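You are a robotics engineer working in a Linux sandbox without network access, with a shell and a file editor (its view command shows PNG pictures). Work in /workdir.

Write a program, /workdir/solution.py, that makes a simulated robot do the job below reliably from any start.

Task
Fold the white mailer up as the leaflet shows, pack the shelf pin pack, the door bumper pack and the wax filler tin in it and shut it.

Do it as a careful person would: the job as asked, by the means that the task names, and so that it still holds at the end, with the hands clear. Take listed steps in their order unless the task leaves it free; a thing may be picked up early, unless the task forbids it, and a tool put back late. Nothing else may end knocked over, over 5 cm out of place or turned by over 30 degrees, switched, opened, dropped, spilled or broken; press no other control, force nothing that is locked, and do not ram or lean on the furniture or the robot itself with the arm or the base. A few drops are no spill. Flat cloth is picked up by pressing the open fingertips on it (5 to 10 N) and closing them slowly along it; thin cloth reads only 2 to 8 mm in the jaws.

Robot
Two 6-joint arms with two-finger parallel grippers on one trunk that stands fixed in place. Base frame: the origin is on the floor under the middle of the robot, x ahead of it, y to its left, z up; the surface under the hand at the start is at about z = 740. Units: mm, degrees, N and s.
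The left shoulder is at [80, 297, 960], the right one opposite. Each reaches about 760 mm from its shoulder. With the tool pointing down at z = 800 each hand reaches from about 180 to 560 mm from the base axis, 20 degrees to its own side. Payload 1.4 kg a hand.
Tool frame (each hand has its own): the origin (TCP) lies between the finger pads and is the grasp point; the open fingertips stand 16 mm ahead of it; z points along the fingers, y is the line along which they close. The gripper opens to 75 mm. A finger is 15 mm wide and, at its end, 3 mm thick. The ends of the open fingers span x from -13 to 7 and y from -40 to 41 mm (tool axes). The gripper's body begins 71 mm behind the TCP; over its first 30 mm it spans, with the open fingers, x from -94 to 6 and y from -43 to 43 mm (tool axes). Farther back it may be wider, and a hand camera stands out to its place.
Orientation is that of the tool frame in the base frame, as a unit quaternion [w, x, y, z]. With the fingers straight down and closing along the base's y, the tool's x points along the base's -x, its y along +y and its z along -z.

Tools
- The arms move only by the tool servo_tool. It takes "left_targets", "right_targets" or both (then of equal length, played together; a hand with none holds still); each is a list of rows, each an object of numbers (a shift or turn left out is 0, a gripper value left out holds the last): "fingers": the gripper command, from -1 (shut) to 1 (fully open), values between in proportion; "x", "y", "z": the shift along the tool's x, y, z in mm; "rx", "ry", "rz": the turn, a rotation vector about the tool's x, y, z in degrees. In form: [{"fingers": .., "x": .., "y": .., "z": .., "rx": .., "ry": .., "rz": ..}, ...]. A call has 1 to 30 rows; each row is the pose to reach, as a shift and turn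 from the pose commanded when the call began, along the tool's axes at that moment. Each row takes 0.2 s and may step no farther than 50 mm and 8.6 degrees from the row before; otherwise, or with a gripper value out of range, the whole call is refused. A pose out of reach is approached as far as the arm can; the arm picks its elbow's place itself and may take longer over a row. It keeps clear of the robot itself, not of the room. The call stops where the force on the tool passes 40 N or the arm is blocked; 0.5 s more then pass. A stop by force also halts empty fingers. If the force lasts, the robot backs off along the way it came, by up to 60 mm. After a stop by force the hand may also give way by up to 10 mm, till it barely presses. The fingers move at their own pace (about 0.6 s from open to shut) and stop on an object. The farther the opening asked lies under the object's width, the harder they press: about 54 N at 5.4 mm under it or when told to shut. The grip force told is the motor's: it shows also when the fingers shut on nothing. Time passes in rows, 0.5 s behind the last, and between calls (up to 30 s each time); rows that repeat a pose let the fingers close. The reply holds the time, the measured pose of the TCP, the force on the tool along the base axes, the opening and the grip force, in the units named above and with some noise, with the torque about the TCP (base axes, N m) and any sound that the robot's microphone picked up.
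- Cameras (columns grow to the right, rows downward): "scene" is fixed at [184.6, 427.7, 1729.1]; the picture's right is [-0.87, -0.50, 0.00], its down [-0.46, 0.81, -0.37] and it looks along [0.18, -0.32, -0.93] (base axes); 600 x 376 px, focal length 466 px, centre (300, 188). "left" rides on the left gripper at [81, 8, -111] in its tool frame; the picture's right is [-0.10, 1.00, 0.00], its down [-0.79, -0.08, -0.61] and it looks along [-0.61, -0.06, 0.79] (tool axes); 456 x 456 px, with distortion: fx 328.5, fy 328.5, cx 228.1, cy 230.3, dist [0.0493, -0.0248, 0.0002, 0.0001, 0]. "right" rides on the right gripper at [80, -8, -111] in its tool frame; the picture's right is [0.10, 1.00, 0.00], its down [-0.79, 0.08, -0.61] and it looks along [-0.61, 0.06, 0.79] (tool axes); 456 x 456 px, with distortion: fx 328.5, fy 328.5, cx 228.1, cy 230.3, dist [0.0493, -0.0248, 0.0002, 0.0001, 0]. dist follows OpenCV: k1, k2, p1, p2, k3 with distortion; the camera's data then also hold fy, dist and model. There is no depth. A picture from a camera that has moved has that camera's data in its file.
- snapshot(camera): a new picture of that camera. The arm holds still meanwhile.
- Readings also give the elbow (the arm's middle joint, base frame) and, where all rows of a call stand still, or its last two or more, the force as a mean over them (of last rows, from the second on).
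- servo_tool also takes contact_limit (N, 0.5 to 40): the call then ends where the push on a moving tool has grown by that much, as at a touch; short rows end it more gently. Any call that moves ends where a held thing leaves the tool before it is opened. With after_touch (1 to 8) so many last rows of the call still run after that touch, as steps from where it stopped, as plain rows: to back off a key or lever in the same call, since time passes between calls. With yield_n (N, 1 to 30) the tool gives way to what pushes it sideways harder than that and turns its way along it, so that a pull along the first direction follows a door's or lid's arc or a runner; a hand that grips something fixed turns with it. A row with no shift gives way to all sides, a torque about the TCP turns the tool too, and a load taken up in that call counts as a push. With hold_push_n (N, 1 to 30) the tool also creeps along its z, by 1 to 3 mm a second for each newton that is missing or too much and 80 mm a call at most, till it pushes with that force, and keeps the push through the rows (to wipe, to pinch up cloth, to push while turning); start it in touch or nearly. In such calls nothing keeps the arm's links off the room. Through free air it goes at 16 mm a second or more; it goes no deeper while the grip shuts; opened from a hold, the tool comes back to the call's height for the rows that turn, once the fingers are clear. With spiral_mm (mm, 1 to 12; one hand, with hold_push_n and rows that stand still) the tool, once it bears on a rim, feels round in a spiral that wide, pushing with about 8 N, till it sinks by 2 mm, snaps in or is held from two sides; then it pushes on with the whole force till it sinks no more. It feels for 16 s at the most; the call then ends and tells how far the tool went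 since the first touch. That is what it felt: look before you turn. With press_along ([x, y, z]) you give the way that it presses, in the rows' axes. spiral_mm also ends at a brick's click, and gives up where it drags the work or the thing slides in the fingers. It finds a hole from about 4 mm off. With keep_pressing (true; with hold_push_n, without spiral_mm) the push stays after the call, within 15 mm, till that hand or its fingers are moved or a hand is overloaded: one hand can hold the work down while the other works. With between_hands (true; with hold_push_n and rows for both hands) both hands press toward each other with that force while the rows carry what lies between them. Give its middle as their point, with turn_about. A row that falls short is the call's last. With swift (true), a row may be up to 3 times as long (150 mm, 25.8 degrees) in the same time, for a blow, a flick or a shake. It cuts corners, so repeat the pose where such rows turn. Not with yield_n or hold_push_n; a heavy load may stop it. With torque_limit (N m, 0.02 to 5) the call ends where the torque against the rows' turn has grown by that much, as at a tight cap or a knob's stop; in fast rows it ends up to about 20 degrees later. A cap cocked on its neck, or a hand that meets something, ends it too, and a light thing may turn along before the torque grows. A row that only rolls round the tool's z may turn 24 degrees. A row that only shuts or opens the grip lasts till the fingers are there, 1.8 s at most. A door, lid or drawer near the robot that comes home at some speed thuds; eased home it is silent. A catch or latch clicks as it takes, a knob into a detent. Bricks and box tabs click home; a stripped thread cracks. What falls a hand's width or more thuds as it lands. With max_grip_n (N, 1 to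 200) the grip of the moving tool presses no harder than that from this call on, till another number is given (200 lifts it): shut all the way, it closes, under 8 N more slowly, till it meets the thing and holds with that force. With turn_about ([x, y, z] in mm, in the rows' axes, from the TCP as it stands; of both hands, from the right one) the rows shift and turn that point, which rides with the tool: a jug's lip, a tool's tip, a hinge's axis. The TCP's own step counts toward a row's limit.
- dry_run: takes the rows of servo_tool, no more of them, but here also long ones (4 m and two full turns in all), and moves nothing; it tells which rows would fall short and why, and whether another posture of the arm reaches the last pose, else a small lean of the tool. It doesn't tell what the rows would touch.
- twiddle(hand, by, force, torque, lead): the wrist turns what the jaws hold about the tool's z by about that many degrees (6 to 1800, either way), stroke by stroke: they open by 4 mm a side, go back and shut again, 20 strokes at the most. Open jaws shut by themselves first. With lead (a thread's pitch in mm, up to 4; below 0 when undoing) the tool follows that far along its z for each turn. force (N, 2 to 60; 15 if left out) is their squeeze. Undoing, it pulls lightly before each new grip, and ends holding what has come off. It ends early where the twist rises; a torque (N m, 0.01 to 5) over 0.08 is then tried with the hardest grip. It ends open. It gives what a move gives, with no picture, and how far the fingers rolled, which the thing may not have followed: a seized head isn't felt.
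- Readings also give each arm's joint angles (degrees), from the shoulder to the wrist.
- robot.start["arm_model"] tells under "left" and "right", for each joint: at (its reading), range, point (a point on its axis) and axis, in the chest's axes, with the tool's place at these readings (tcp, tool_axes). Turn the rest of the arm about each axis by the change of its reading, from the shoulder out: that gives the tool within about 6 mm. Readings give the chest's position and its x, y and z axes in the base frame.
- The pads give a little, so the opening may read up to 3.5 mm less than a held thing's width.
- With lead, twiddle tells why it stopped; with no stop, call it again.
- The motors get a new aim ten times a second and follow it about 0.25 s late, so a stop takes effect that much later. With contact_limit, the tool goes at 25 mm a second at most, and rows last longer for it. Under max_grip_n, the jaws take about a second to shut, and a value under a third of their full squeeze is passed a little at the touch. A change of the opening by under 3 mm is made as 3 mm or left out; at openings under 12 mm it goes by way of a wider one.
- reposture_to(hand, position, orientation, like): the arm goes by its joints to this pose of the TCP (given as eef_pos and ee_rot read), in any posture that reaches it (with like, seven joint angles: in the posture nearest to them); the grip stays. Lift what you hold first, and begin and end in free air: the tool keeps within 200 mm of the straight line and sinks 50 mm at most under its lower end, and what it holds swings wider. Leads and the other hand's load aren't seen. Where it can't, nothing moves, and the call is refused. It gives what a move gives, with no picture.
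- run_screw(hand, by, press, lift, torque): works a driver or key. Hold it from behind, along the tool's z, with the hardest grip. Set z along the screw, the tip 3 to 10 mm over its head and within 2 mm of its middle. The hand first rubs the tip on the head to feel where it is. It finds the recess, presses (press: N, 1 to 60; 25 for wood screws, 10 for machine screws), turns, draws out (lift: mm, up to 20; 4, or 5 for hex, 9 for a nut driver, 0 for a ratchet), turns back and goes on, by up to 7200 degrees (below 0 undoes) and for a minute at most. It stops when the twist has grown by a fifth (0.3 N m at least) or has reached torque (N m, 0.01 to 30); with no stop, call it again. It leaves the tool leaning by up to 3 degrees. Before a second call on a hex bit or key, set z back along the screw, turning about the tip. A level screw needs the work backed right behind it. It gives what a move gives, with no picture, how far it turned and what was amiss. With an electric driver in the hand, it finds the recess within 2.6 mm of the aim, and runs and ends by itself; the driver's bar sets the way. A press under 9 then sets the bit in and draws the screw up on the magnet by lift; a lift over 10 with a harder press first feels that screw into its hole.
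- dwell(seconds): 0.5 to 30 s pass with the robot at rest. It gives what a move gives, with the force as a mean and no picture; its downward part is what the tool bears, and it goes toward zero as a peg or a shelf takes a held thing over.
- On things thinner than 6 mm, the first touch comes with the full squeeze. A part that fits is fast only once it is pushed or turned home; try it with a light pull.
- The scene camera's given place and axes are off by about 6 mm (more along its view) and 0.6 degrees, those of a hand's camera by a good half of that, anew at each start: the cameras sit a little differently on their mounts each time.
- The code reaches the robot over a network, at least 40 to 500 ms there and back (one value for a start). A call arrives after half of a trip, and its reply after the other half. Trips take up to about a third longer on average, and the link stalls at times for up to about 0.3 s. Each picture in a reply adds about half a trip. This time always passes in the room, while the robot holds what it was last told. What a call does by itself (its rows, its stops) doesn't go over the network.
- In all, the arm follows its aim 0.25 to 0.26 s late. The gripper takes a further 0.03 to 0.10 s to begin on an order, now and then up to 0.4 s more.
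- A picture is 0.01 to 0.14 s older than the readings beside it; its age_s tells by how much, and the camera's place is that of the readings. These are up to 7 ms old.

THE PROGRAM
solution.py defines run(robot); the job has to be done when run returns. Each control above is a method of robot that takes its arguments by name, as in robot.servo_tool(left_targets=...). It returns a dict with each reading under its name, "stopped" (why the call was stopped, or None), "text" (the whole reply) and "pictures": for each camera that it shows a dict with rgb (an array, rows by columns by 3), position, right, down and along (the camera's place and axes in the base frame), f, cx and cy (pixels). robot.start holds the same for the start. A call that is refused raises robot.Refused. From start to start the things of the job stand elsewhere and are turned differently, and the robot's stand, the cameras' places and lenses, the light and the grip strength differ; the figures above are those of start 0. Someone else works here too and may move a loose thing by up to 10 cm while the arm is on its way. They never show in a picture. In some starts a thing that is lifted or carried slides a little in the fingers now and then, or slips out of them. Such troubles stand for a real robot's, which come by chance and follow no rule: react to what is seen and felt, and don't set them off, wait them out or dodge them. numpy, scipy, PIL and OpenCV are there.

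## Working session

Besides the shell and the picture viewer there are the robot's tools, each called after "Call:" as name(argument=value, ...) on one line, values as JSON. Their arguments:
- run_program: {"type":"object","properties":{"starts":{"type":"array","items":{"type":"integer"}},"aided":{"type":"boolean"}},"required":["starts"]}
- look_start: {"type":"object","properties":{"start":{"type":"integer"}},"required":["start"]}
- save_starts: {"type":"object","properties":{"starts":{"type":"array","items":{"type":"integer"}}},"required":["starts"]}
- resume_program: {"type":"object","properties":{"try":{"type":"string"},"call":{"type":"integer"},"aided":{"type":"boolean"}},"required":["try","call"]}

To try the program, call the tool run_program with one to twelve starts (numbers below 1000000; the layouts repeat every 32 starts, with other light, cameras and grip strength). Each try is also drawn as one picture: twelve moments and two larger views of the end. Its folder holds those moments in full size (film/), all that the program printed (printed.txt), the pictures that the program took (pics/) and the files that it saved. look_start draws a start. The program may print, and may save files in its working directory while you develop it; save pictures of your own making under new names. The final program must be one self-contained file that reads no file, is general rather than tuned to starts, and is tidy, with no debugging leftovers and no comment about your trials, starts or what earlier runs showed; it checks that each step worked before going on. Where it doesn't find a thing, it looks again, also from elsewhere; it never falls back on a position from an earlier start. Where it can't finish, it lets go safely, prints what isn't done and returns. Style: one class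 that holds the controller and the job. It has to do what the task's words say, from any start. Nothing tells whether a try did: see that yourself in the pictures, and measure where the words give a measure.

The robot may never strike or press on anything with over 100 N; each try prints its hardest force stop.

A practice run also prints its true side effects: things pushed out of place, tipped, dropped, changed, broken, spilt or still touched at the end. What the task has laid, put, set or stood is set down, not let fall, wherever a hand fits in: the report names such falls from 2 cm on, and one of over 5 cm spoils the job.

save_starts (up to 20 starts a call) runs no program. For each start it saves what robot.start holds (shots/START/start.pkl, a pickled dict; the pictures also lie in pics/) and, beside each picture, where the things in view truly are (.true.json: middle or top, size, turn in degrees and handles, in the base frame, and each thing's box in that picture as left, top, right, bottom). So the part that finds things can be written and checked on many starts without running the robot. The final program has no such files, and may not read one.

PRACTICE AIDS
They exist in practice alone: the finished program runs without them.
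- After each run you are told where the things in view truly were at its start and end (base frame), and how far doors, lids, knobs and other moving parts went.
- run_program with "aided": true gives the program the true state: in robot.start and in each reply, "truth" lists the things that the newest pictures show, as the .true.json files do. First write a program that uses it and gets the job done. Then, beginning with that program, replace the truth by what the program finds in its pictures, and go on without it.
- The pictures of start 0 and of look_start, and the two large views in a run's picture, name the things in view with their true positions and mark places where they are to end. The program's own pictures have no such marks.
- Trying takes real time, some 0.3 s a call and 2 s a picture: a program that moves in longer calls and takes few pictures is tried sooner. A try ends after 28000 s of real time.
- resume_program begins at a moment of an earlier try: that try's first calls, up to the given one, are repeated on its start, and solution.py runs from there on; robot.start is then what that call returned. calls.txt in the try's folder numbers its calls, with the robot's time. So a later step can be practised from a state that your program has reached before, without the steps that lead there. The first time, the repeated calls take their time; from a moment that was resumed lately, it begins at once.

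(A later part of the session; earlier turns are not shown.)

Call:
run_program(starts=[140,143,144,146,147,151,153,155,156,157,158,159], aided=true)

```text
start 140: the program ran to its end; ended at 965 s after 587 calls; force stops 0; side effects: none; picture: runs/055_start140/film.png
truly, at the start (base frame, mm): white mailer middle [421.0, 178.0, 741.0], turned -62.0 degrees; shelf pin pack middle [484.0, -104.0, 749.0], turned -35.0 degrees; white mailer inside top [425.0, 180.0, 743.0], turned -62.0 degrees; door bumper pack middle [611.0, -32.0, 748.0], turned 179.0 degrees; wax filler tin middle [359.0, -113.0, 749.0], turned 134.0 degrees; white mailer front wall middle [339.0, 134.0, 741.0], turned to 0.0 degrees (shut 90.0, open 0.0); white mailer left front ear middle [284.0, 238.0, 741.0], turned to -0.0 degrees (shut 90.0, open 0.0); white mailer left outer wall middle [362.0, 289.0, 741.0], turned to 0.0 degrees (shut 90.0, open 0.0); white mailer left wall top middle [345.0, 321.0, 741.0], turned to 0.0 degrees (shut 90.0, open 0.0); white mailer right front ear middle [395.0, 31.0, 741.0], turned to -0.0 degrees (shut 90.0, open 0.0); white mailer back wall middle [504.0, 223.0, 741.0], turned to -0.0 degrees (shut 90.0, open 0.0); white mailer right outer wall middle [481.0, 67.0, 741.0], turned to 0.0 degrees (shut 90.0, open 0.0); white mailer left inner wall middle [328.0, 352.0, 741.0], turned to 0.0 degrees (shut 90.0, open 0.0); white mailer left back ear middle [448.0, 326.0, 741.0], turned to 0.0 degrees (shut 90.0, open 0.0); white mailer right wall top middle [498.0, 35.0, 741.0], turned to 0.0 degrees (shut 90.0, open 0.0); black liner middle [450.0, -185.0, 747.0], turned 0.0 degrees
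truly, at the end (base frame, mm): spin cap middle [320.0, -395.0, 755.0], turned 0.0 degrees; spin cap middle [320.0, -461.0, 755.0], turned 0.0 degrees; blue square tile middle [335.0, -300.0, 745.0], turned -90.0 degrees; yellow square tile middle [413.0, -300.0, 745.0], turned -90.0 degrees; yellow square tile middle [491.0, -300.0, 745.0], turned -90.0 degrees; white mailer left wall top middle [386.0, 130.0, 807.0], turned to 78.9 degrees (shut 90.0, open 0.0); black liner middle [450.0, -230.0, 747.0], turned 0.0 degrees; setting board middle [505.0, -495.0, 766.0], turned -90.0 degrees; white mailer left outer wall middle [386.0, 133.0, 774.0], turned to 89.7 degrees (shut 90.0, open 0.0); white mailer left lid wing middle [386.0, 122.0, 780.0], turned to 89.4 degrees (shut 90.0, open 0.0); black liner middle [450.0, -185.0, 747.0], turned 0.0 degrees; teal oblong tile middle [345.0, -685.0, 745.0], turned 0.0 degrees; blue square tile middle [569.0, -300.0, 745.0], turned -90.0 degrees; white mailer right wall top middle [372.0, -50.0, 807.0], turned to 77.7 degrees (shut 90.0, open 0.0); white mailer front wall middle [317.0, 45.0, 774.0], turned to 89.4 degrees (shut 90.0, open 0.0); white mailer tuck flap middle [320.0, 45.0, 773.0], turned to 88.4 degrees (shut 90.0, open 0.0)
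truly, parts that move: white mailer front wall turns from 90 (shut) to 0 (open) degrees: 0 at the start, 0 to 151.9 on the way, 89.4 at the end; white mailer left front ear turns from 90 (shut) to 0 (open) degrees: -0 at the start, -42.1 to 153.5 on the way, 89.6 at the end; white mailer left outer wall turns from 90 (shut) to 0 (open) degrees: 0 at the start, -0.1 to 90.5 on the way, 89.7 at the end; white mailer left wall top turns from 90 (shut) to 0 (open) degrees: 0 at the start, -0.4 to 82 on the way, 78.9 at the end; white mailer right front ear turns from 90 (shut) to 0 (open) degrees: -0 at the start, -42.1 to 153 on the way, 89.6 at the end; white mailer back wall turns from 90 (shut) to 0 (open) degrees: -0 at the start, -0.4 to 91.8 on the way, 91.2 at the end; white mailer right outer wall turns from 90 (shut) to 0 (open) degrees: 0 at the start, -4 to 90.5 on the way, 89.7 at the end; white mailer left inner wall turns from 90 (shut) to 0 (open) degrees: 0 at the start, 0 to 138.9 on the way, 100.3 at the end

start 143: the program ran to its end; ended at 1021 s after 567 calls; force stops 0; side effects: none; picture: runs/055_start143/film.png
truly, at the start (base frame, mm): white mailer middle [466.0, 229.0, 741.0], turned -132.0 degrees; shelf pin pack middle [570.0, -86.0, 749.0], turned -107.0 degrees; white mailer inside top [469.0, 226.0, 743.0], turned -132.0 degrees; door bumper pack middle [680.0, -159.0, 748.0], turned -131.0 degrees; wax filler tin middle [383.0, -91.0, 749.0], turned 31.0 degrees; white mailer right front ear middle [319.0, 202.0, 741.0], turned to -0.0 degrees (shut 90.0, open 0.0); spin cap middle [370.0, -461.0, 755.0], turned 0.0 degrees; white mailer right outer wall middle [382.0, 134.0, 741.0], turned to 0.0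 degrees (shut 90.0, open 0.0); spin cap middle [370.0, -395.0, 755.0], turned 0.0 degrees; white mailer right wall top middle [358.0, 107.0, 741.0], turned to 0.0 degrees (shut 90.0, open 0.0); white mailer right inner wall middle [335.0, 81.0, 741.0], turned to 0.0 degrees (shut 90.0, open 0.0); white mailer front wall middle [396.0, 291.0, 741.0], turned to 0.0 degrees (shut 90.0, open 0.0); white mailer right back ear middle [457.0, 79.0, 741.0], turned to 0.0 degrees (shut 90.0, open 0.0); blue square tile middle [385.0, -300.0, 745.0], turned -90.0 degrees; white mailer back wall middle [536.0, 166.0, 741.0], turned to -0.0 degrees (shut 90.0, open 0.0); yellow square tile middle [463.0, -300.0, 745.0], turned -90.0 degrees
truly, at the end (base frame, mm): spin cap middle [370.0, -395.0, 755.0], turned 0.0 degrees; spin cap middle [370.0, -461.0, 755.0], turned 0.0 degrees; blue square tile middle [385.0, -300.0, 745.0], turned -90.0 degrees; yellow square tile middle [463.0, -300.0, 745.0], turned -90.0 degrees; white mailer left wall top middle [384.0, 129.0, 807.0], turned to 77.8 degrees (shut 90.0, open 0.0); white mailer left outer wall middle [384.0, 133.0, 774.0], turned to 89.7 degrees (shut 90.0, open 0.0); white mailer left lid wing middle [384.0, 121.0, 780.0], turned to 90.0 degrees (shut 90.0, open 0.0); black liner middle [500.0, -230.0, 747.0], turned 0.0 degrees; yellow square tile middle [541.0, -300.0, 745.0], turned -90.0 degrees; setting board middle [555.0, -495.0, 766.0], turned -90.0 degrees; black liner middle [499.0, -185.0, 747.0], turned 0.0 degrees; teal oblong tile middle [395.0, -685.0, 745.0], turned 0.0 degrees; white mailer right wall top middle [369.0, -50.0, 807.0], turned to 77.9 degrees (shut 90.0, open 0.0); white mailer right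 front ear middle [335.0, -47.0, 773.0], turned to 89.6 degrees (shut 90.0, open 0.0); white mailer right outer wall middle [369.0, -54.0, 774.0], turned to 89.7 degrees (shut 90.0, open 0.0); white mailer front wall middle [315.0, 45.0, 774.0], turned to 89.2 degrees (shut 90.0, open 0.0)
truly, parts that move: white mailer right front ear turns from 90 (shut) to 0 (open) degrees: -0 at the start, -36 to 153.6 on the way, 89.6 at the end; white mailer right outer wall turns from 90 (shut) to 0 (open) degrees: 0 at the start, -2 to 90.4 on the way, 89.7 at the end; white mailer right wall top turns from 90 (shut) to 0 (open) degrees: 0 at the start, -0.5 to 80.2 on the way, 77.9 at the end; white mailer right inner wall turns from 90 (shut) to 0 (open) degrees: 0 at the start, 0 to 138.4 on the way, 101.3 at the end; white mailer front wall turns from 90 (shut) to 0 (open) degrees: 0 at the start, 0 to 150.4 on the way, 89.2 at the end; white mailer right back ear turns from 90 (shut) to 0 (open) degrees: 0 at the start, 0 to 154.4 on the way, 89.6 at the end; white mailer back wall turns from 90 (shut) to 0 (open) degrees: -0 at the start, -0.3 to 91.6 on the way, 91.2 at the end; white mailer left front ear turns from 90 (shut) to 0 (open) degrees: -0 at the start, -36 to 153.2 on the way, 89.6 at the end

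start 144: the program ran to its end; ended at 1145 s after 572 calls; force stops 0; side effects: none; picture: runs/055_start144/film.png
truly, at the start (base frame, mm): white mailer middle [425.0, 143.0, 741.0], turned -45.0 degrees; shelf pin pack middle [467.0, -141.0, 749.0], turned -37.0 degrees; white mailer inside top [428.0, 145.0, 743.0], turned -45.0 degrees; door bumper pack middle [654.0, -86.0, 748.0], turned 124.0 degrees; wax filler tin middle [633.0, -196.0, 749.0], turned -106.0 degrees; spin cap middle [320.0, -511.0, 755.0], turned 0.0 degrees; spin cap middle [320.0, -445.0, 755.0], turned 0.0 degrees; white mailer left outer wall middle [337.0, 232.0, 741.0], turned to 0.0 degrees (shut 90.0, open 0.0); white mailer left front ear middle [277.0, 160.0, 741.0], turned to 0.0 degrees (shut 90.0, open 0.0); white mailer left wall top middle [311.0, 257.0, 741.0], turned to 0.0 degrees (shut 90.0, open 0.0); white mailer front wall middle [359.0, 77.0, 741.0], turned to 0.0 degrees (shut 90.0, open 0.0); white mailer left inner wall middle [286.0, 282.0, 741.0], turned to -0.0 degrees (shut 90.0, open 0.0); white mailer left back ear middle [408.0, 291.0, 741.0], turned to 0.0 degrees (shut 90.0, open 0.0); white mailer back wall middle [492.0, 209.0, 741.0], turned to -0.0 degrees (shut 90.0, open 0.0); setting board middle [505.0, -545.0, 766.0], turned -90.0 degrees; blue square tile middle [335.0, -350.0, 745.0], turned -90.0 degrees
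truly, at the end (base frame, mm): spin cap middle [320.0, -445.0, 755.0], turned 0.0 degrees; blue square tile middle [335.0, -350.0, 745.0], turned -90.0 degrees; spin cap middle [320.0, -511.0, 755.0], turned 0.0 degrees; yellow square tile middle [413.0, -350.0, 745.0], turned -90.0 degrees; black liner middle [450.0, -280.0, 747.0], turned 0.0 degrees; yellow square tile middle [491.0, -350.0, 745.0], turned -90.0 degrees; black liner middle [450.0, -235.0, 747.0], turned 0.0 degrees; white mailer left wall top middle [392.0, 127.0, 807.0], turned to 78.3 degrees (shut 90.0, open 0.0); setting board middle [505.0, -545.0, 766.0], turned -90.0 degrees; white mailer left inner wall middle [391.0, 124.0, 776.0], turned to 101.0 degrees (shut 90.0, open 0.0); blue square tile middle [569.0, -350.0, 745.0], turned -90.0 degrees; white mailer right wall top middle [374.0, -52.0, 807.0], turned to 79.8 degrees (shut 90.0, open 0.0); white mailer right front ear middle [340.0, -49.0, 773.0], turned to 89.6 degrees (shut 90.0, open 0.0); white mailer right outer wall middle [374.0, -55.0, 774.0], turned to 89.7 degrees (shut 90.0, open 0.0); white mailer right inner wall middle [375.0, -48.0, 776.0], turned to 99.4 degrees (shut 90.0, open 0.0); white mailer front wall middle [322.0, 44.0, 774.0], turned to 89.3 degrees (shut 90.0, open 0.0)
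truly, parts that move: white mailer left outer wall turns from 90 (shut) to 0 (open) degrees: 0 at the start, -0.1 to 90.4 on the way, 89.7 at the end; white mailer left front ear turns from 90 (shut) to 0 (open) degrees: 0 at the start, -42.1 to 153.6 on the way, 89.6 at the end; white mailer left wall top turns from 90 (shut) to 0 (open) degrees: 0 at the start, -0.4 to 81.5 on the way, 78.3 at the end; white mailer front wall turns from 90 (shut) to 0 (open) degrees: 0 at the start, 0 to 151.8 on the way, 89.3 at the end; white mailer left inner wall turns from 90 (shut) to 0 (open) degrees: -0 at the start, -0 to 140.5 on the way, 101 at the end; white mailer left back ear turns from 90 (shut) to 0 (open) degrees: 0 at the start, 0 to 153.6 on the way, 89.6 at the end; white mailer back wall turns from 90 (shut) to 0 (open) degrees: -0 at the start, -0.4 to 92.2 on the way, 91.2 at the end; white mailer left lid wing turns from 90 (shut) to 0 (open) degrees: 0 at the start, -0.1 to 151.2 on the way, 89.9 at the end

start 146: the program ran to its end; ended at 966 s after 572 calls; force stops 0; side effects: none; picture: runs/055_start146/film.png
truly, at the start (base frame, mm): white mailer middle [444.0, 116.0, 741.0], turned -90.0 degrees; shelf pin pack middle [561.0, -162.0, 749.0], turned 156.0 degrees; white mailer inside top [448.0, 116.0, 743.0], turned -90.0 degrees; door bumper pack middle [611.0, -77.0, 748.0], turned -87.0 degrees; wax filler tin middle [370.0, -177.0, 749.0], turned -148.0 degrees; white mailer front wall middle [351.0, 116.0, 741.0], turned to 0.0 degrees (shut 90.0, open 0.0); white mailer right front ear middle [351.0, -1.0, 741.0], turned to -0.0 degrees (shut 90.0, open 0.0); white mailer left front ear middle [352.0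, 234.0, 741.0], turned to -0.0 degrees (shut 90.0, open 0.0); white mailer right outer wall middle [444.0, -10.0, 741.0], turned to 0.0 degrees (shut 90.0, open 0.0); white mailer left outer wall middle [445.0, 242.0, 741.0], turned to 0.0 degrees (shut 90.0, open 0.0); white mailer right inner wall middle [443.0, -81.0, 741.0], turned to 0.0 degrees (shut 90.0, open 0.0); white mailer right wall top middle [443.0, -46.0, 741.0], turned to 0.0 degrees (shut 90.0, open 0.0); white mailer left wall top middle [445.0, 278.0, 741.0], turned to 0.0 degrees (shut 90.0, open 0.0); white mailer back wall middle [539.0, 115.0, 741.0], turned to -0.0 degrees (shut 90.0, open 0.0); white mailer left inner wall middle [446.0, 313.0, 741.0], turned to 0.0 degrees (shut 90.0, open 0.0); black liner middle [500.0, -235.0, 747.0], turned 0.0 degrees
truly, at the end (base frame, mm): spin cap middle [370.0, -445.0, 755.0], turned 0.0 degrees; blue square tile middle [385.0, -350.0, 745.0], turned -90.0 degrees; spin cap middle [370.0, -511.0, 755.0], turned 0.0 degrees; yellow square tile middle [463.0, -350.0, 745.0], turned -90.0 degrees; white mailer left wall top middle [387.0, 127.0, 807.0], turned to 78.1 degrees (shut 90.0, open 0.0); black liner middle [500.0, -280.0, 747.0], turned 0.0 degrees; white mailer left outer wall middle [387.0, 131.0, 774.0], turned to 89.7 degrees (shut 90.0, open 0.0); white mailer left lid wing middle [387.0, 120.0, 780.0], turned to 89.1 degrees (shut 90.0, open 0.0); yellow square tile middle [541.0, -350.0, 745.0], turned -90.0 degrees; black liner middle [500.0, -235.0, 747.0], turned 0.0 degrees; setting board middle [555.0, -545.0, 766.0], turned -90.0 degrees; white mailer right wall top middle [372.0, -52.0, 807.0], turned to 77.6 degrees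 (shut 90.0, open 0.0); white mailer front wall middle [318.0, 43.0, 774.0], turned to 89.2 degrees (shut 90.0, open 0.0); white mailer tuck flap middle [321.0, 43.0, 773.0], turned to 88.5 degrees (shut 90.0, open 0.0); white mailer right front ear middle [337.0, -49.0, 773.0], turned to 89.6 degrees (shut 90.0, open 0.0); white mailer right outer wall middle [371.0, -56.0, 774.0], turned to 89.7 degrees (shut 90.0, open 0.0)
truly, parts that move: white mailer front wall turns from 90 (shut) to 0 (open) degrees: 0 at the start, 0 to 150.4 on the way, 89.2 at the end; white mailer right front ear turns from 90 (shut) to 0 (open) degrees: -0 at the start, -35.9 to 153.2 on the way, 89.6 at the end; white mailer left front ear turns from 90 (shut) to 0 (open) degrees: -0 at the start, -35.9 to 153.5 on the way, 89.6 at the end; white mailer right outer wall turns from 90 (shut) to 0 (open) degrees: 0 at the start, -3.5 to 90.5 on the way, 89.7 at the end; white mailer left outer wall turns from 90 (shut) to 0 (open) degrees: 0 at the start, -0.1 to 90.4 on the way, 89.7 at the end; white mailer right inner wall turns from 90 (shut) to 0 (open) degrees: 0 at the start, 0 to 138.9 on the way, 101.7 at the end; white mailer right wall top turns from 90 (shut) to 0 (open) degrees: 0 at the start, -0.4 to 80.6 on the way, 77.6 at the end; white mailer left wall top turns from 90 (shut) to 0 (open) degrees: 0 at the start, -0.5 to 80.8 on the way, 78.1 at the end

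start 147: the program ran to its end; ended at 1031 s after 620 calls; force stops 1, the hardest at 40 N; side effects: none; picture: runs/055_start147/film.png
truly, at the start (base frame, mm): white mailer middle [418.0, 91.0, 741.0], turned -116.0 degrees; shelf pin pack middle [673.0, -225.0, 749.0], turned -7.0 degrees; white mailer inside top [422.0, 90.0, 743.0], turned -116.0 degrees; door bumper pack middle [581.0, -214.0, 748.0], turned -43.0 degrees; wax filler tin middle [438.0, -181.0, 749.0], turned -116.0 degrees; white mailer right inner wall middle [332.0, -86.0, 741.0], turned to 0.0 degrees (shut 90.0, open 0.0); white mailer right wall top middle [347.0, -54.0, 741.0], turned to 0.0 degrees (shut 90.0, open 0.0); white mailer front wall middle [334.0, 133.0, 741.0], turned to 0.0 degrees (shut 90.0, open 0.0); white mailer right outer wall middle [363.0, -22.0, 741.0], turned to 0.0 degrees (shut 90.0, open 0.0); white mailer right back ear middle [450.0, -55.0, 741.0], turned to 0.0 degrees (shut 90.0, open 0.0); black liner middle [500.0, -285.0, 747.0], turned 0.0 degrees; white mailer right front ear middle [283.0, 27.0, 741.0], turned to -0.0 degrees (shut 90.0, open 0.0); black liner middle [500.0, -330.0, 747.0], turned 0.0 degrees; white mailer left front ear middle [387.0, 238.0, 741.0], turned to -0.0 degrees (shut 90.0, open 0.0); blue square tile middle [385.0, -400.0, 745.0], turned -90.0 degrees; white mailer right lid wing middle [540.0, -86.0, 741.0], turned to 0.0 degrees (shut 90.0, open 0.0)
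truly, at the end (base frame, mm): blue square tile middle [385.0, -400.0, 745.0], turned -90.0 degrees; spin cap middle [370.0, -495.0, 755.0], turned 0.0 degrees; spin cap middle [370.0, -561.0, 755.0], turned 0.0 degrees; yellow square tile middle [463.0, -400.0, 745.0], turned -90.0 degrees; black liner middle [500.0, -330.0, 747.0], turned 0.0 degrees; white mailer left wall top middle [391.0, 125.0, 807.0], turned to 80.8 degrees (shut 90.0, open 0.0); black liner middle [500.0, -285.0, 747.0], turned 0.0 degrees; white mailer left outer wall middle [391.0, 129.0, 774.0], turned to 89.6 degrees (shut 90.0, open 0.0); yellow square tile middle [541.0, -400.0, 745.0], turned -90.0 degrees; white mailer left lid wing middle [390.0, 117.0, 780.0], turned to 89.7 degrees (shut 90.0, open 0.0); white mailer right wall top middle [372.0, -54.0, 807.0], turned to 78.1 degrees (shut 90.0, open 0.0); white mailer right front ear middle [337.0, -50.0, 773.0], turned to 89.6 degrees (shut 90.0, open 0.0); white mailer right outer wall middle [371.0, -57.0, 774.0], turned to 89.7 degrees (shut 90.0, open 0.0); white mailer front wall middle [320.0, 42.0, 774.0], turned to 89.3 degrees (shut 90.0, open 0.0); white mailer tuck flap middle [323.0, 42.0, 773.0], turned to 88.5 degrees (shut 90.0, open 0.0); setting board middle [555.0, -595.0, 766.0], turned -90.0 degrees
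truly, parts that move: white mailer right inner wall turns from 90 (shut) to 0 (open) degrees: 0 at the start, 0 to 136.8 on the way, 101.1 at the end; white mailer right wall top turns from 90 (shut) to 0 (open) degrees: 0 at the start, -0.3 to 80.8 on the way, 78.1 at the end; white mailer front wall turns from 90 (shut) to 0 (open) degrees: 0 at the start, 0 to 149.8 on the way, 89.3 at the end; white mailer right outer wall turns from 90 (shut) to 0 (open) degrees: 0 at the start, -6.7 to 90.4 on the way, 89.7 at the end; white mailer right back ear turns from 90 (shut) to 0 (open) degrees: 0 at the start, 0 to 154.5 on the way, 89.6 at the end; white mailer right front ear turns from 90 (shut) to 0 (open) degrees: -0 at the start, -33.9 to 153.6 on the way, 89.6 at the end; white mailer left front ear turns from 90 (shut) to 0 (open) degrees: -0 at the start, -33.9 to 153.7 on the way, 89.5 at the end; white mailer right lid wing turns from 90 (shut) to 0 (open) degrees: 0 at the start, 0 to 150.3 on the way, 89.1 at the end

start 151: the program ran to its end; ended at 1016 s after 561 calls; force stops 0; side effects: none; picture: runs/055_start151/film.png
truly, at the start (base frame, mm): white mailer middle [324.0, 100.0, 741.0], turned -94.0 degrees; shelf pin pack middle [340.0, -174.0, 749.0], turned -87.0 degrees; white mailer inside top [328.0, 100.0, 743.0], turned -94.0 degrees; door bumper pack middle [541.0, -128.0, 748.0], turned 0.0 degrees; wax filler tin middle [458.0, -142.0, 749.0], turned -10.0 degrees; white mailer front wall middle [231.0, 106.0, 741.0], turned to 0.0 degrees (shut 90.0, open 0.0); white mailer back wall middle [418.0, 94.0, 741.0], turned to -0.0 degrees (shut 90.0, open 0.0); white mailer left outer wall middle [332.0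, 226.0, 741.0], turned to 0.0 degrees (shut 90.0, open 0.0); white mailer right outer wall middle [316.0, -26.0, 741.0], turned to 0.0 degrees (shut 90.0, open 0.0); white mailer left front ear middle [239.0, 223.0, 741.0], turned to -0.0 degrees (shut 90.0, open 0.0); white mailer left back ear middle [424.0, 212.0, 741.0], turned to 0.0 degrees (shut 90.0, open 0.0); white mailer right front ear middle [224.0, -11.0, 741.0], turned to -0.0 degrees (shut 90.0, open 0.0); white mailer left wall top middle [334.0, 262.0, 741.0], turned to 0.0 degrees (shut 90.0, open 0.0); white mailer right back ear middle [409.0, -23.0, 741.0], turned to 0.0 degrees (shut 90.0, open 0.0); white mailer right wall top middle [314.0, -61.0, 741.0], turned to 0.0 degrees (shut 90.0, open 0.0); white mailer left inner wall middle [336.0, 297.0, 741.0], turned to 0.0 degrees (shut 90.0, open 0.0)
truly, at the end (base frame, mm): spin cap middle [270.0, -445.0, 755.0], turned 0.0 degrees; blue square tile middle [285.0, -350.0, 745.0], turned -90.0 degrees; spin cap middle [270.0, -511.0, 755.0], turned 0.0 degrees; yellow square tile middle [363.0, -350.0, 745.0], turned -90.0 degrees; black liner middle [400.0, -280.0, 747.0], turned 0.0 degrees; yellow square tile middle [441.0, -350.0, 745.0], turned -90.0 degrees; black liner middle [400.0, -235.0, 747.0], turned 0.0 degrees; setting board middle [455.0, -545.0, 766.0], turned -90.0 degrees; white mailer left wall top middle [386.0, 132.0, 807.0], turned to 80.5 degrees (shut 90.0, open 0.0); blue square tile middle [519.0, -350.0, 745.0], turned -90.0 degrees; white mailer left outer wall middle [386.0, 135.0, 774.0], turned to 89.7 degrees (shut 90.0, open 0.0); white mailer left lid wing middle [385.0, 123.0, 780.0], turned to 89.9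 degrees (shut 90.0, open 0.0); white mailer right wall top middle [368.0, -48.0, 807.0], turned to 78.2 degrees (shut 90.0, open 0.0); teal oblong tile middle [295.0, -735.0, 745.0], turned 0.0 degrees; white mailer front wall middle [315.0, 48.0, 774.0], turned to 89.3 degrees (shut 90.0, open 0.0); white mailer tuck flap middle [318.0, 47.0, 773.0], turned to 88.4 degrees (shut 90.0, open 0.0)
truly, parts that move: white mailer front wall turns from 90 (shut) to 0 (open) degrees: 0 at the start, 0 to 150.8 on the way, 89.3 at the end; white mailer back wall turns from 90 (shut) to 0 (open) degrees: -0 at the start, -0.4 to 91.2 on the way, 91.2 at the end; white mailer left outer wall turns from 90 (shut) to 0 (open) degrees: 0 at the start, -0.1 to 90.5 on the way, 89.7 at the end; white mailer right outer wall turns from 90 (shut) to 0 (open) degrees: 0 at the start, -2.9 to 90.5 on the way, 89.7 at the end; white mailer left front ear turns from 90 (shut) to 0 (open) degrees: -0 at the start, -37.9 to 153.9 on the way, 89.6 at the end; white mailer left back ear turns from 90 (shut) to 0 (open) degrees: 0 at the start, 0 to 153.6 on the way, 89.5 at the end; white mailer right front ear turns from 90 (shut) to 0 (open) degrees: -0 at the start, -37.9 to 153.2 on the way, 89.6 at the end; white mailer left wall top turns from 90 (shut) to 0 (open) degrees: 0 at the start, -0.4 to 83.9 on the way, 80.5 at the end

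start 153: the program ran to its end; ended at 976 s after 566 calls; force stops 0; side effects: none; picture: runs/055_start153/film.png
truly, at the start (base frame, mm): white mailer middle [471.0, 123.0, 741.0], turned -71.0 degrees; shelf pin pack middle [579.0, -210.0, 749.0], turned -154.0 degrees; white mailer inside top [475.0, 125.0, 743.0], turned -71.0 degrees; door bumper pack middle [691.0, -38.0, 748.0], turned 128.0 degrees; wax filler tin middle [398.0, -149.0, 749.0], turned -76.0 degrees; white mailer left front ear middle [346.0, 205.0, 741.0], turned to -0.0 degrees (shut 90.0, open 0.0); white mailer front wall middle [383.0, 93.0, 741.0], turned to 0.0 degrees (shut 90.0, open 0.0); white mailer left outer wall middle [431.0, 243.0, 741.0], turned to 0.0 degrees (shut 90.0, open 0.0); white mailer left wall top middle [419.0, 277.0, 741.0], turned to 0.0 degrees (shut 90.0, open 0.0); white mailer left inner wall middle [408.0, 310.0, 741.0], turned to 0.0 degrees (shut 90.0, open 0.0); white mailer right front ear middle [421.0, -18.0, 741.0], turned to -0.0 degrees (shut 90.0, open 0.0); white mailer left back ear middle [521.0, 264.0, 741.0], turned to 0.0 degrees (shut 90.0, open 0.0); white mailer back wall middle [561.0, 154.0, 741.0], turned to -0.0 degrees (shut 90.0, open 0.0); white mailer right outer wall middle [512.0, 4.0, 741.0], turned to 0.0 degrees (shut 90.0, open 0.0); white mailer right wall top middle [523.0, -30.0, 741.0], turned to 0.0 degrees (shut 90.0, open 0.0); white mailer right back ear middle [597.0, 42.0, 741.0], turned to 0.0 degrees (shut 90.0, open 0.0)
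truly, at the end (base frame, mm): blue square tile middle [435.0, -400.0, 745.0], turned -90.0 degrees; spin cap middle [420.0, -495.0, 755.0], turned 0.0 degrees; spin cap middle [420.0, -561.0, 755.0], turned 0.0 degrees; yellow square tile middle [513.0, -400.0, 745.0], turned -90.0 degrees; black liner middle [550.0, -330.0, 747.0], turned 0.0 degrees; black liner middle [550.0, -285.0, 747.0], turned 0.0 degrees; yellow square tile middle [591.0, -400.0, 745.0], turned -90.0 degrees; white mailer right wall top middle [385.0, -58.0, 807.0], turned to 82.8 degrees (shut 90.0, open 0.0); white mailer right front ear middle [351.0, -55.0, 773.0], turned to 89.5 degrees (shut 90.0, open 0.0); white mailer right outer wall middle [385.0, -61.0, 774.0], turned to 89.6 degrees (shut 90.0, open 0.0); white mailer front wall middle [331.0, 37.0, 774.0], turned to 89.4 degrees (shut 90.0, open 0.0); white mailer tuck flap middle [334.0, 37.0, 773.0], turned to 88.3 degrees (shut 90.0, open 0.0); white mailer right inner wall middle [385.0, -54.0, 775.0], turned to 96.5 degrees (shut 90.0, open 0.0); white mailer right lid wing middle [386.0, -50.0, 780.0], turned to 89.1 degrees (shut 90.0, open 0.0); white mailer lid middle [393.0, 32.0, 804.0], turned to 91.3 degrees (shut 90.0, open 0.0); setting board middle [605.0, -595.0, 766.0], turned -90.0 degrees
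truly, parts that move: white mailer left front ear turns from 90 (shut) to 0 (open) degrees: -0 at the start, -40.3 to 153.4 on the way, 89.6 at the end; white mailer front wall turns from 90 (shut) to 0 (open) degrees: 0 at the start, 0 to 151.5 on the way, 89.4 at the end; white mailer left outer wall turns from 90 (shut) to 0 (open) degrees: 0 at the start, -2.1 to 90.5 on the way, 89.7 at the end; white mailer left wall top turns from 90 (shut) to 0 (open) degrees: 0 at the start, -0.4 to 81 on the way, 78.8 at the end; white mailer left inner wall turns from 90 (shut) to 0 (open) degrees: 0 at the start, 0 to 135.7 on the way, 100.5 at the end; white mailer right front ear turns from 90 (shut) to 0 (open) degrees: -0 at the start, -40.3 to 153.4 on the way, 89.5 at the end; white mailer left back ear turns from 90 (shut) to 0 (open) degrees: 0 at the start, 0 to 153.5 on the way, 89.6 at the end; white mailer back wall turns from 90 (shut) to 0 (open) degrees: -0 at the start, -0.4 to 92 on the way, 91.2 at the end

start 155: the program ran to its end; ended at 925 s after 565 calls; force stops 0; side effects: none; picture: runs/055_start155/film.png
truly, at the start (base frame, mm): white mailer middle [443.0, 181.0, 741.0], turned 18.0 degrees; shelf pin pack middle [458.0, -64.0, 749.0], turned 51.0 degrees; white mailer inside top [442.0, 184.0, 743.0], turned 18.0 degrees; door bumper pack middle [559.0, -52.0, 748.0], turned 41.0 degrees; wax filler tin middle [337.0, -95.0, 749.0], turned -14.0 degrees; white mailer left outer wall middle [323.0, 141.0, 741.0], turned to -0.0 degrees (shut 90.0, open 0.0); white mailer left back ear middle [302.0, 231.0, 741.0], turned to 0.0 degrees (shut 90.0, open 0.0); white mailer left wall top middle [289.0, 129.0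, 741.0], turned to 0.0 degrees (shut 90.0, open 0.0); white mailer back wall middle [413.0, 270.0, 741.0], turned to -0.0 degrees (shut 90.0, open 0.0); white mailer left inner wall middle [256.0, 118.0, 741.0], turned to -0.0 degrees (shut 90.0, open 0.0); white mailer left front ear middle [361.0, 56.0, 741.0], turned to -0.0 degrees (shut 90.0, open 0.0); white mailer front wall middle [472.0, 92.0, 741.0], turned to 0.0 degrees (shut 90.0, open 0.0); white mailer left lid wing middle [283.0, 325.0, 741.0], turned to 0.0 degrees (shut 90.0, open 0.0); white mailer lid middle [384.0, 358.0, 741.0], turned to -0.0 degrees (shut 90.0, open 0.0); black liner middle [450.0, -235.0, 747.0], turned 0.0 degrees; white mailer right outer wall middle [562.0, 220.0, 741.0], turned to 0.0 degrees (shut 90.0, open 0.0)
truly, at the end (base frame, mm): spin cap middle [320.0, -445.0, 755.0], turned 0.0 degrees; blue square tile middle [335.0, -350.0, 745.0], turned -90.0 degrees; spin cap middle [320.0, -511.0, 755.0], turned 0.0 degrees; yellow square tile middle [413.0, -350.0, 745.0], turned -90.0 degrees; black liner middle [450.0, -280.0, 747.0], turned 0.0 degrees; yellow square tile middle [491.0, -350.0, 745.0], turned -90.0 degrees; black liner middle [450.0, -235.0, 747.0], turned 0.0 degrees; white mailer left wall top middle [386.0, 129.0, 807.0], turned to 82.6 degrees (shut 90.0, open 0.0); setting board middle [505.0, -545.0, 766.0], turned -90.0 degrees; white mailer left inner wall middle [385.0, 126.0, 775.0], turned to 96.7 degrees (shut 90.0, open 0.0); blue square tile middle [569.0, -350.0, 745.0], turned -90.0 degrees; white mailer right wall top middle [369.0, -50.0, 807.0], turned to 77.4 degrees (shut 90.0, open 0.0); white mailer right front ear middle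 [335.0, -47.0, 773.0], turned to 89.6 degrees (shut 90.0, open 0.0); white mailer right outer wall middle [369.0, -53.0, 774.0], turned to 89.7 degrees (shut 90.0, open 0.0); white mailer front wall middle [316.0, 45.0, 774.0], turned to 89.2 degrees (shut 90.0, open 0.0); teal oblong tile middle [345.0, -735.0, 745.0], turned 0.0 degrees
truly, parts that move: white mailer left outer wall turns from 90 (shut) to 0 (open) degrees: -0 at the start, -0.1 to 90.4 on the way, 89.6 at the end; white mailer left back ear turns from 90 (shut) to 0 (open) degrees: 0 at the start, 0 to 153.4 on the way, 89.5 at the end; white mailer left wall top turns from 90 (shut) to 0 (open) degrees: 0 at the start, -0.4 to 85.5 on the way, 82.6 at the end; white mailer back wall turns from 90 (shut) to 0 (open) degrees: -0 at the start, -0.4 to 91.2 on the way, 91.2 at the end; white mailer left inner wall turns from 90 (shut) to 0 (open) degrees: -0 at the start, -0 to 139.4 on the way, 96.7 at the end; white mailer left front ear turns from 90 (shut) to 0 (open) degrees: -0 at the start, -40.8 to 153.9 on the way, 89.6 at the end; white mailer front wall turns from 90 (shut) to 0 (open) degrees: 0 at the start, 0 to 151.5 on the way, 89.2 at the end; white mailer left lid wing turns from 90 (shut) to 0 (open) degrees: 0 at the start, 0 to 150.5 on the way, 89.2 at the end

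start 156: the program ran to its end; ended at 807 s after 437 calls; force stops 0; side effects: none; picture: runs/055_start156/film.png
truly, at the start (base frame, mm): white mailer middle [383.0, 93.0, 741.0], turned -84.0 degrees; shelf pin pack middle [497.0, -212.0, 749.0], turned 143.0 degrees; white mailer inside top [387.0, 93.0, 743.0], turned -84.0 degrees; door bumper pack middle [647.0, -149.0, 748.0], turned -135.0 degrees; wax filler tin middle [355.0, -234.0, 749.0], turned -4.0 degrees; white mailer front wall middle [290.0, 83.0, 741.0], turned to 0.0 degrees (shut 90.0, open 0.0); white mailer left front ear middle [278.0, 200.0, 741.0], turned to -0.0 degrees (shut 90.0, open 0.0); white mailer left outer wall middle [369.0, 218.0, 741.0], turned to 0.0 degrees (shut 90.0, open 0.0); white mailer right front ear middle [304.0, -34.0, 741.0], turned to -0.0 degrees (shut 90.0, open 0.0); white mailer right inner wall middle [405.0, -103.0, 741.0], turned to 0.0 degrees (shut 90.0, open 0.0); white mailer left wall top middle [365.0, 254.0, 741.0], turned to 0.0 degrees (shut 90.0, open 0.0); white mailer back wall middle [477.0, 103.0, 741.0], turned to -0.0 degrees (shut 90.0, open 0.0); white mailer right outer wall middle [397.0, -32.0, 741.0], turned to 0.0 degrees (shut 90.0, open 0.0); white mailer right wall top middle [401.0, -68.0, 741.0], turned to 0.0 degrees (shut 90.0, open 0.0); white mailer left back ear middle [462.0, 220.0, 741.0], turned to 0.0 degrees (shut 90.0, open 0.0); white mailer left inner wall middle [362.0, 289.0, 741.0], turned to 0.0 degrees (shut 90.0, open 0.0)
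truly, at the end (base frame, mm): white mailer middle [373.0, 124.0, 741.0], turned -88.0 degrees; shelf pin pack middle [496.0, -210.0, 749.0], turned 143.0 degrees; white mailer inside top [377.0, 125.0, 743.0], turned -88.0 degrees; door bumper pack middle [647.0, -149.0, 748.0], turned -135.0 degrees; wax filler tin middle [355.0, -234.0, 749.0], turned -4.0 degrees; blue square tile middle [335.0, -450.0, 745.0], turned -90.0 degrees; spin cap middle [320.0, -545.0, 755.0], turned 0.0 degrees; white mailer left lid wing middle [434.0, 232.0, 867.0], turned to 0.5 degrees (shut 90.0, open 0.0); yellow square tile middle [413.0, -450.0, 745.0], turned -90.0 degrees; white mailer left wall top middle [370.0, 215.0, 807.0], turned to 81.1 degrees (shut 90.0, open 0.0); black liner middle [450.0, -380.0, 747.0], turned 0.0 degrees; white mailer left outer wall middle [370.0, 218.0, 774.0], turned to 89.6 degrees (shut 90.0, open 0.0); white mailer left inner wall middle [370.0, 211.0, 776.0], turned to 98.2 degrees (shut 90.0, open 0.0); black liner middle [450.0, -335.0, 747.0], turned 0.0 degrees; spin cap middle [320.0, -611.0, 755.0], turned 0.0 degrees; yellow square tile middle [491.0, -450.0, 745.0], turned -90.0 degrees
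truly, parts that move: white mailer front wall turns from 90 (shut) to 0 (open) degrees: 0 at the start, 0 to 151.4 on the way, 89.9 at the end; white mailer left front ear turns from 90 (shut) to 0 (open) degrees: -0 at the start, -39.9 to 153.7 on the way, 89.6 at the end; white mailer left outer wall turns from 90 (shut) to 0 (open) degrees: 0 at the start, -0.1 to 90.4 on the way, 89.6 at the end; white mailer right front ear turns from 90 (shut) to 0 (open) degrees: -0 at the start, -39.9 to 153.5 on the way, 89.6 at the end; white mailer right inner wall turns from 90 (shut) to 0 (open) degrees: 0 at the start, 0 to 140.3 on the way, 98.9 at the end; white mailer left wall top turns from 90 (shut) to 0 (open) degrees: 0 at the start, -0.4 to 82.2 on the way, 81.1 at the end; white mailer back wall turns from 90 (shut) to 0 (open) degrees: -0 at the start, -0.4 to 90.7 on the way, 89.2 at the end; white mailer right outer wall turns from 90 (shut) to 0 (open) degrees: 0 at the start, -2.9 to 90.5 on the way, 89.6 at the end

start 157: the program ran to its end; ended at 1178 s after 640 calls; force stops 2, the hardest at 40 N; side effects: none; picture: runs/055_start157/film.png
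truly, at the start (base frame, mm): white mailer middle [462.0, 302.0, 741.0], turned -123.0 degrees; shelf pin pack middle [681.0, -37.0, 749.0], turned -171.0 degrees; white mailer inside top [465.0, 300.0, 743.0], turned -123.0 degrees; door bumper pack middle [489.0, 47.0, 748.0], turned 53.0 degrees; wax filler tin middle [456.0, -56.0, 749.0], turned 19.0 degrees; spin cap middle [370.0, -411.0, 755.0], turned 0.0 degrees; spin cap middle [370.0, -345.0, 755.0], turned 0.0 degrees; blue square tile middle [385.0, -250.0, 745.0], turned -90.0 degrees; white mailer right front ear middle [320.0, 253.0, 741.0], turned to -0.0 degrees (shut 90.0, open 0.0); yellow square tile middle [463.0, -250.0, 745.0], turned -90.0 degrees; white mailer right outer wall middle [393.0, 196.0, 741.0], turned to 0.0 degrees (shut 90.0, open 0.0); white mailer right wall top middle [374.0, 166.0, 741.0], turned to 0.0 degrees (shut 90.0, open 0.0); white mailer front wall middle [383.0, 353.0, 741.0], turned to 0.0 degrees (shut 90.0, open 0.0); white mailer right inner wall middle [355.0, 136.0, 741.0], turned to 0.0 degrees (shut 90.0, open 0.0); setting board middle [555.0, -445.0, 766.0], turned -90.0 degrees; teal oblong tile middle [395.0, -635.0, 745.0], turned 0.0 degrees
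truly, at the end (base frame, mm): spin cap middle [370.0, -411.0, 755.0], turned 0.0 degrees; spin cap middle [370.0, -345.0, 755.0], turned 0.0 degrees; blue square tile middle [385.0, -250.0, 745.0], turned -90.0 degrees; yellow square tile middle [463.0, -250.0, 745.0], turned -90.0 degrees; white mailer left wall top middle [387.0, 124.0, 807.0], turned to 81.4 degrees (shut 90.0, open 0.0); teal oblong tile middle [395.0, -635.0, 745.0], turned 0.0 degrees; white mailer left inner wall middle [387.0, 120.0, 776.0], turned to 97.9 degrees (shut 90.0, open 0.0); setting board middle [555.0, -445.0, 766.0], turned -90.0 degrees; yellow square tile middle [541.0, -250.0, 745.0], turned -90.0 degrees; black liner middle [500.0, -180.0, 747.0], turned 0.0 degrees; white mailer right wall top middle [373.0, -56.0, 807.0], turned to 82.6 degrees (shut 90.0, open 0.0); white oblong tile middle [395.0, -713.0, 745.0], turned 0.0 degrees; white mailer right front ear middle [338.0, -53.0, 773.0], turned to 89.5 degrees (shut 90.0, open 0.0); white mailer right outer wall middle [372.0, -59.0, 774.0], turned to 89.6 degrees (shut 90.0, open 0.0); white oblong tile middle [523.0, -635.0, 745.0], turned 0.0 degrees; white mailer right inner wall middle [373.0, -52.0, 775.0], turned to 96.7 degrees (shut 90.0, open 0.0)
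truly, parts that move: white mailer right front ear turns from 90 (shut) to 0 (open) degrees: -0 at the start, -31.2 to 153.5 on the way, 89.5 at the end; white mailer right outer wall turns from 90 (shut) to 0 (open) degrees: 0 at the start, -4 to 90.4 on the way, 89.6 at the end; white mailer right wall top turns from 90 (shut) to 0 (open) degrees: 0 at the start, -0.3 to 85.2 on the way, 82.6 at the end; white mailer front wall turns from 90 (shut) to 0 (open) degrees: 0 at the start, 0 to 149.2 on the way, 89.3 at the end; white mailer right inner wall turns from 90 (shut) to 0 (open) degrees: 0 at the start, -0.1 to 137.1 on the way, 96.7 at the end; white mailer left front ear turns from 90 (shut) to 0 (open) degrees: -0 at the start, -31.2 to 153.5 on the way, 89.5 at the end; white mailer left outer wall turns from 90 (shut) to 0 (open) degrees: 0 at the start, -0.1 to 90.4 on the way, 89.6 at the end; white mailer right back ear turns from 90 (shut) to 0 (open) degrees: 0 at the start, 0 to 153.3 on the way, 89.6 at the end

start 158: the program ran to its end; ended at 83 s after 67 calls; force stops 0; side effects: none; picture: runs/055_start158/film.png
truly, at the start (base frame, mm): white mailer middle [321.0, 85.0, 741.0], turned -103.0 degrees; shelf pin pack middle [410.0, -210.0, 749.0], turned 120.0 degrees; white mailer inside top [325.0, 84.0, 743.0], turned -103.0 degrees; door bumper pack middle [581.0, -145.0, 748.0], turned 97.0 degrees; wax filler tin middle [260.0, -222.0, 749.0], turned 83.0 degrees; white mailer back wall middle [413.0, 64.0, 741.0], turned to -0.0 degrees (shut 90.0, open 0.0); white mailer front wall middle [230.0, 105.0, 741.0], turned to 0.0 degrees (shut 90.0, open 0.0); white mailer left outer wall middle [349.0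, 207.0, 741.0], turned to 0.0 degrees (shut 90.0, open 0.0); white mailer right outer wall middle [293.0, -38.0, 741.0], turned to 0.0 degrees (shut 90.0, open 0.0); white mailer left back ear middle [437.0, 178.0, 741.0], turned to 0.0 degrees (shut 90.0, open 0.0); white mailer right back ear middle [385.0, -51.0, 741.0], turned to 0.0 degrees (shut 90.0, open 0.0); white mailer left front ear middle [257.0, 220.0, 741.0], turned to -0.0 degrees (shut 90.0, open 0.0); white mailer right front ear middle [204.0, -9.0, 741.0], turned to -0.0 degrees (shut 90.0, open 0.0); white mailer left wall top middle [357.0, 242.0, 741.0], turned to 0.0 degrees (shut 90.0, open 0.0); white mailer right wall top middle [285.0, -73.0, 741.0], turned to 0.0 degrees (shut 90.0, open 0.0); white mailer lid middle [503.0, 43.0, 741.0], turned to -0.0 degrees (shut 90.0, open 0.0)
truly, at the end (base frame, mm): white mailer middle [321.0, 85.0, 741.0], turned -103.0 degrees; shelf pin pack middle [410.0, -210.0, 749.0], turned 120.0 degrees; white mailer inside top [325.0, 84.0, 743.0], turned -103.0 degrees; door bumper pack middle [581.0, -145.0, 748.0], turned 97.0 degrees; wax filler tin middle [260.0, -222.0, 749.0], turned 83.0 degrees; blue square tile middle [285.0, -400.0, 745.0], turned -90.0 degrees; spin cap middle [270.0, -495.0, 755.0], turned 0.0 degrees; yellow square tile middle [363.0, -400.0, 745.0], turned -90.0 degrees; black liner middle [400.0, -330.0, 747.0], turned 0.0 degrees; spin cap middle [270.0, -561.0, 755.0], turned 0.0 degrees; white mailer left inner wall middle [365.0, 277.0, 741.0], turned to 0.0 degrees (shut 90.0, open 0.0); black liner middle [400.0, -285.0, 747.0], turned 0.0 degrees; yellow square tile middle [441.0, -400.0, 745.0], turned -90.0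 degrees; white mailer left wall top middle [357.0, 242.0, 741.0], turned to 0.0 degrees (shut 90.0, open 0.0); white mailer left front ear middle [257.0, 220.0, 741.0], turned to -0.0 degrees (shut 90.0, open 0.0); white mailer left outer wall middle [349.0, 207.0, 741.0], turned to 0.0 degrees (shut 90.0, open 0.0)
truly, parts that move: white mailer back wall turns from 90 (shut) to 0 (open) degrees: -0 at the start, -0 to -0 on the way, -0 at the end; white mailer front wall turns from 90 (shut) to 0 (open) degrees: 0 at the start, 0 to 0 on the way, 0 at the end; white mailer left outer wall turns from 90 (shut) to 0 (open) degrees: 0 at the start, 0 to 0 on the way, 0 at the end; white mailer right outer wall turns from 90 (shut) to 0 (open) degrees: 0 at the start, 0 to 0 on the way, 0 at the end; white mailer left back ear turns from 90 (shut) to 0 (open) degrees: 0 at the start, 0 to 0 on the way, 0 at the end; white mailer right back ear turns from 90 (shut) to 0 (open) degrees: 0 at the start, 0 to 0 on the way, 0 at the end; white mailer left front ear turns from 90 (shut) to 0 (open) degrees: -0 at the start, -0 to -0 on the way, -0 at the end; white mailer right front ear turns from 90 (shut) to 0 (open) degrees: -0 at the start, -0 to -0 on the way, -0 at the end

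start 159: the program ran to its end; ended at 1158 s after 632 calls; force stops 0; side effects: none; picture: runs/055_start159/film.png
truly, at the start (base frame, mm): white mailer middle [365.0, 203.0, 741.0], turned -77.0 degrees; shelf pin pack middle [431.0, -122.0, 749.0], turned 3.0 degrees; white mailer inside top [369.0, 204.0, 743.0], turned -77.0 degrees; door bumper pack middle [585.0, -14.0, 748.0], turned -33.0 degrees; wax filler tin middle [311.0, -108.0, 749.0], turned -83.0 degrees; white mailer front wall middle [274.0, 182.0, 741.0], turned to 0.0 degrees (shut 90.0, open 0.0); white mailer left outer wall middle [337.0, 326.0, 741.0], turned to 0.0 degrees (shut 90.0, open 0.0); white mailer back wall middle [457.0, 224.0, 741.0], turned to -0.0 degrees (shut 90.0, open 0.0); white mailer left front ear middle [249.0, 297.0, 741.0], turned to -0.0 degrees (shut 90.0, open 0.0); white mailer left wall top middle [329.0, 361.0, 741.0], turned to 0.0 degrees (shut 90.0, open 0.0); white mailer left back ear middle [430.0, 338.0, 741.0], turned to 0.0 degrees (shut 90.0, open 0.0); white mailer right outer wall middle [393.0, 80.0, 741.0], turned to 0.0 degrees (shut 90.0, open 0.0); white mailer left inner wall middle [322.0, 395.0, 741.0], turned to 0.0 degrees (shut 90.0, open 0.0); white mailer right front ear middle [301.0, 68.0, 741.0], turned to -0.0 degrees (shut 90.0, open 0.0); white mailer right back ear middle [482.0, 109.0, 741.0], turned to 0.0 degrees (shut 90.0, open 0.0); white mailer right wall top middle [401.0, 45.0, 741.0], turned to 0.0 degrees (shut 90.0, open 0.0)
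truly, at the end (base frame, mm): spin cap middle [320.0, -395.0, 755.0], turned 0.0 degrees; spin cap middle [320.0, -461.0, 755.0], turned 0.0 degrees; blue square tile middle [335.0, -300.0, 745.0], turned -90.0 degrees; yellow square tile middle [413.0, -300.0, 745.0], turned -90.0 degrees; yellow square tile middle [491.0, -300.0, 745.0], turned -90.0 degrees; black liner middle [450.0, -230.0, 747.0], turned 0.0 degrees; white mailer left wall top middle [381.0, 129.0, 807.0], turned to 77.2 degrees (shut 90.0, open 0.0); setting board middle [505.0, -495.0, 766.0], turned -90.0 degrees; white mailer left outer wall middle [381.0, 132.0, 774.0], turned to 89.7 degrees (shut 90.0, open 0.0); white mailer left lid wing middle [381.0, 121.0, 780.0], turned to 89.6 degrees (shut 90.0, open 0.0); black liner middle [450.0, -185.0, 747.0], turned 0.0 degrees; teal oblong tile middle [345.0, -685.0, 745.0], turned 0.0 degrees; blue square tile middle [569.0, -300.0, 745.0], turned -90.0 degrees; white mailer right wall top middle [365.0, -51.0, 807.0], turned to 79.2 degrees (shut 90.0, open 0.0); white mailer right front ear middle [331.0, -48.0, 773.0], turned to 89.6 degrees (shut 90.0, open 0.0); white mailer front wall middle [312.0, 45.0, 774.0], turned to 89.3 degrees (shut 90.0, open 0.0)
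truly, parts that move: white mailer front wall turns from 90 (shut) to 0 (open) degrees: 0 at the start, 0 to 151.6 on the way, 89.3 at the end; white mailer left outer wall turns from 90 (shut) to 0 (open) degrees: 0 at the start, -0.4 to 90.4 on the way, 89.7 at the end; white mailer back wall turns from 90 (shut) to 0 (open) degrees: -0 at the start, -0.4 to 91.6 on the way, 91.2 at the end; white mailer left front ear turns from 90 (shut) to 0 (open) degrees: -0 at the start, -40.9 to 153.2 on the way, 89.6 at the end; white mailer left wall top turns from 90 (shut) to 0 (open) degrees: 0 at the start, -0.6 to 82.8 on the way, 77.2 at the end; white mailer left back ear turns from 90 (shut) to 0 (open) degrees: 0 at the start, 0 to 153.6 on the way, 89.6 at the end; white mailer right outer wall turns from 90 (shut) to 0 (open) degrees: 0 at the start, -4 to 90.4 on the way, 89.7 at the end; white mailer left inner wall turns from 90 (shut) to 0 (open) degrees: 0 at the start, 0 to 140.5 on the way, 102 at the end
```

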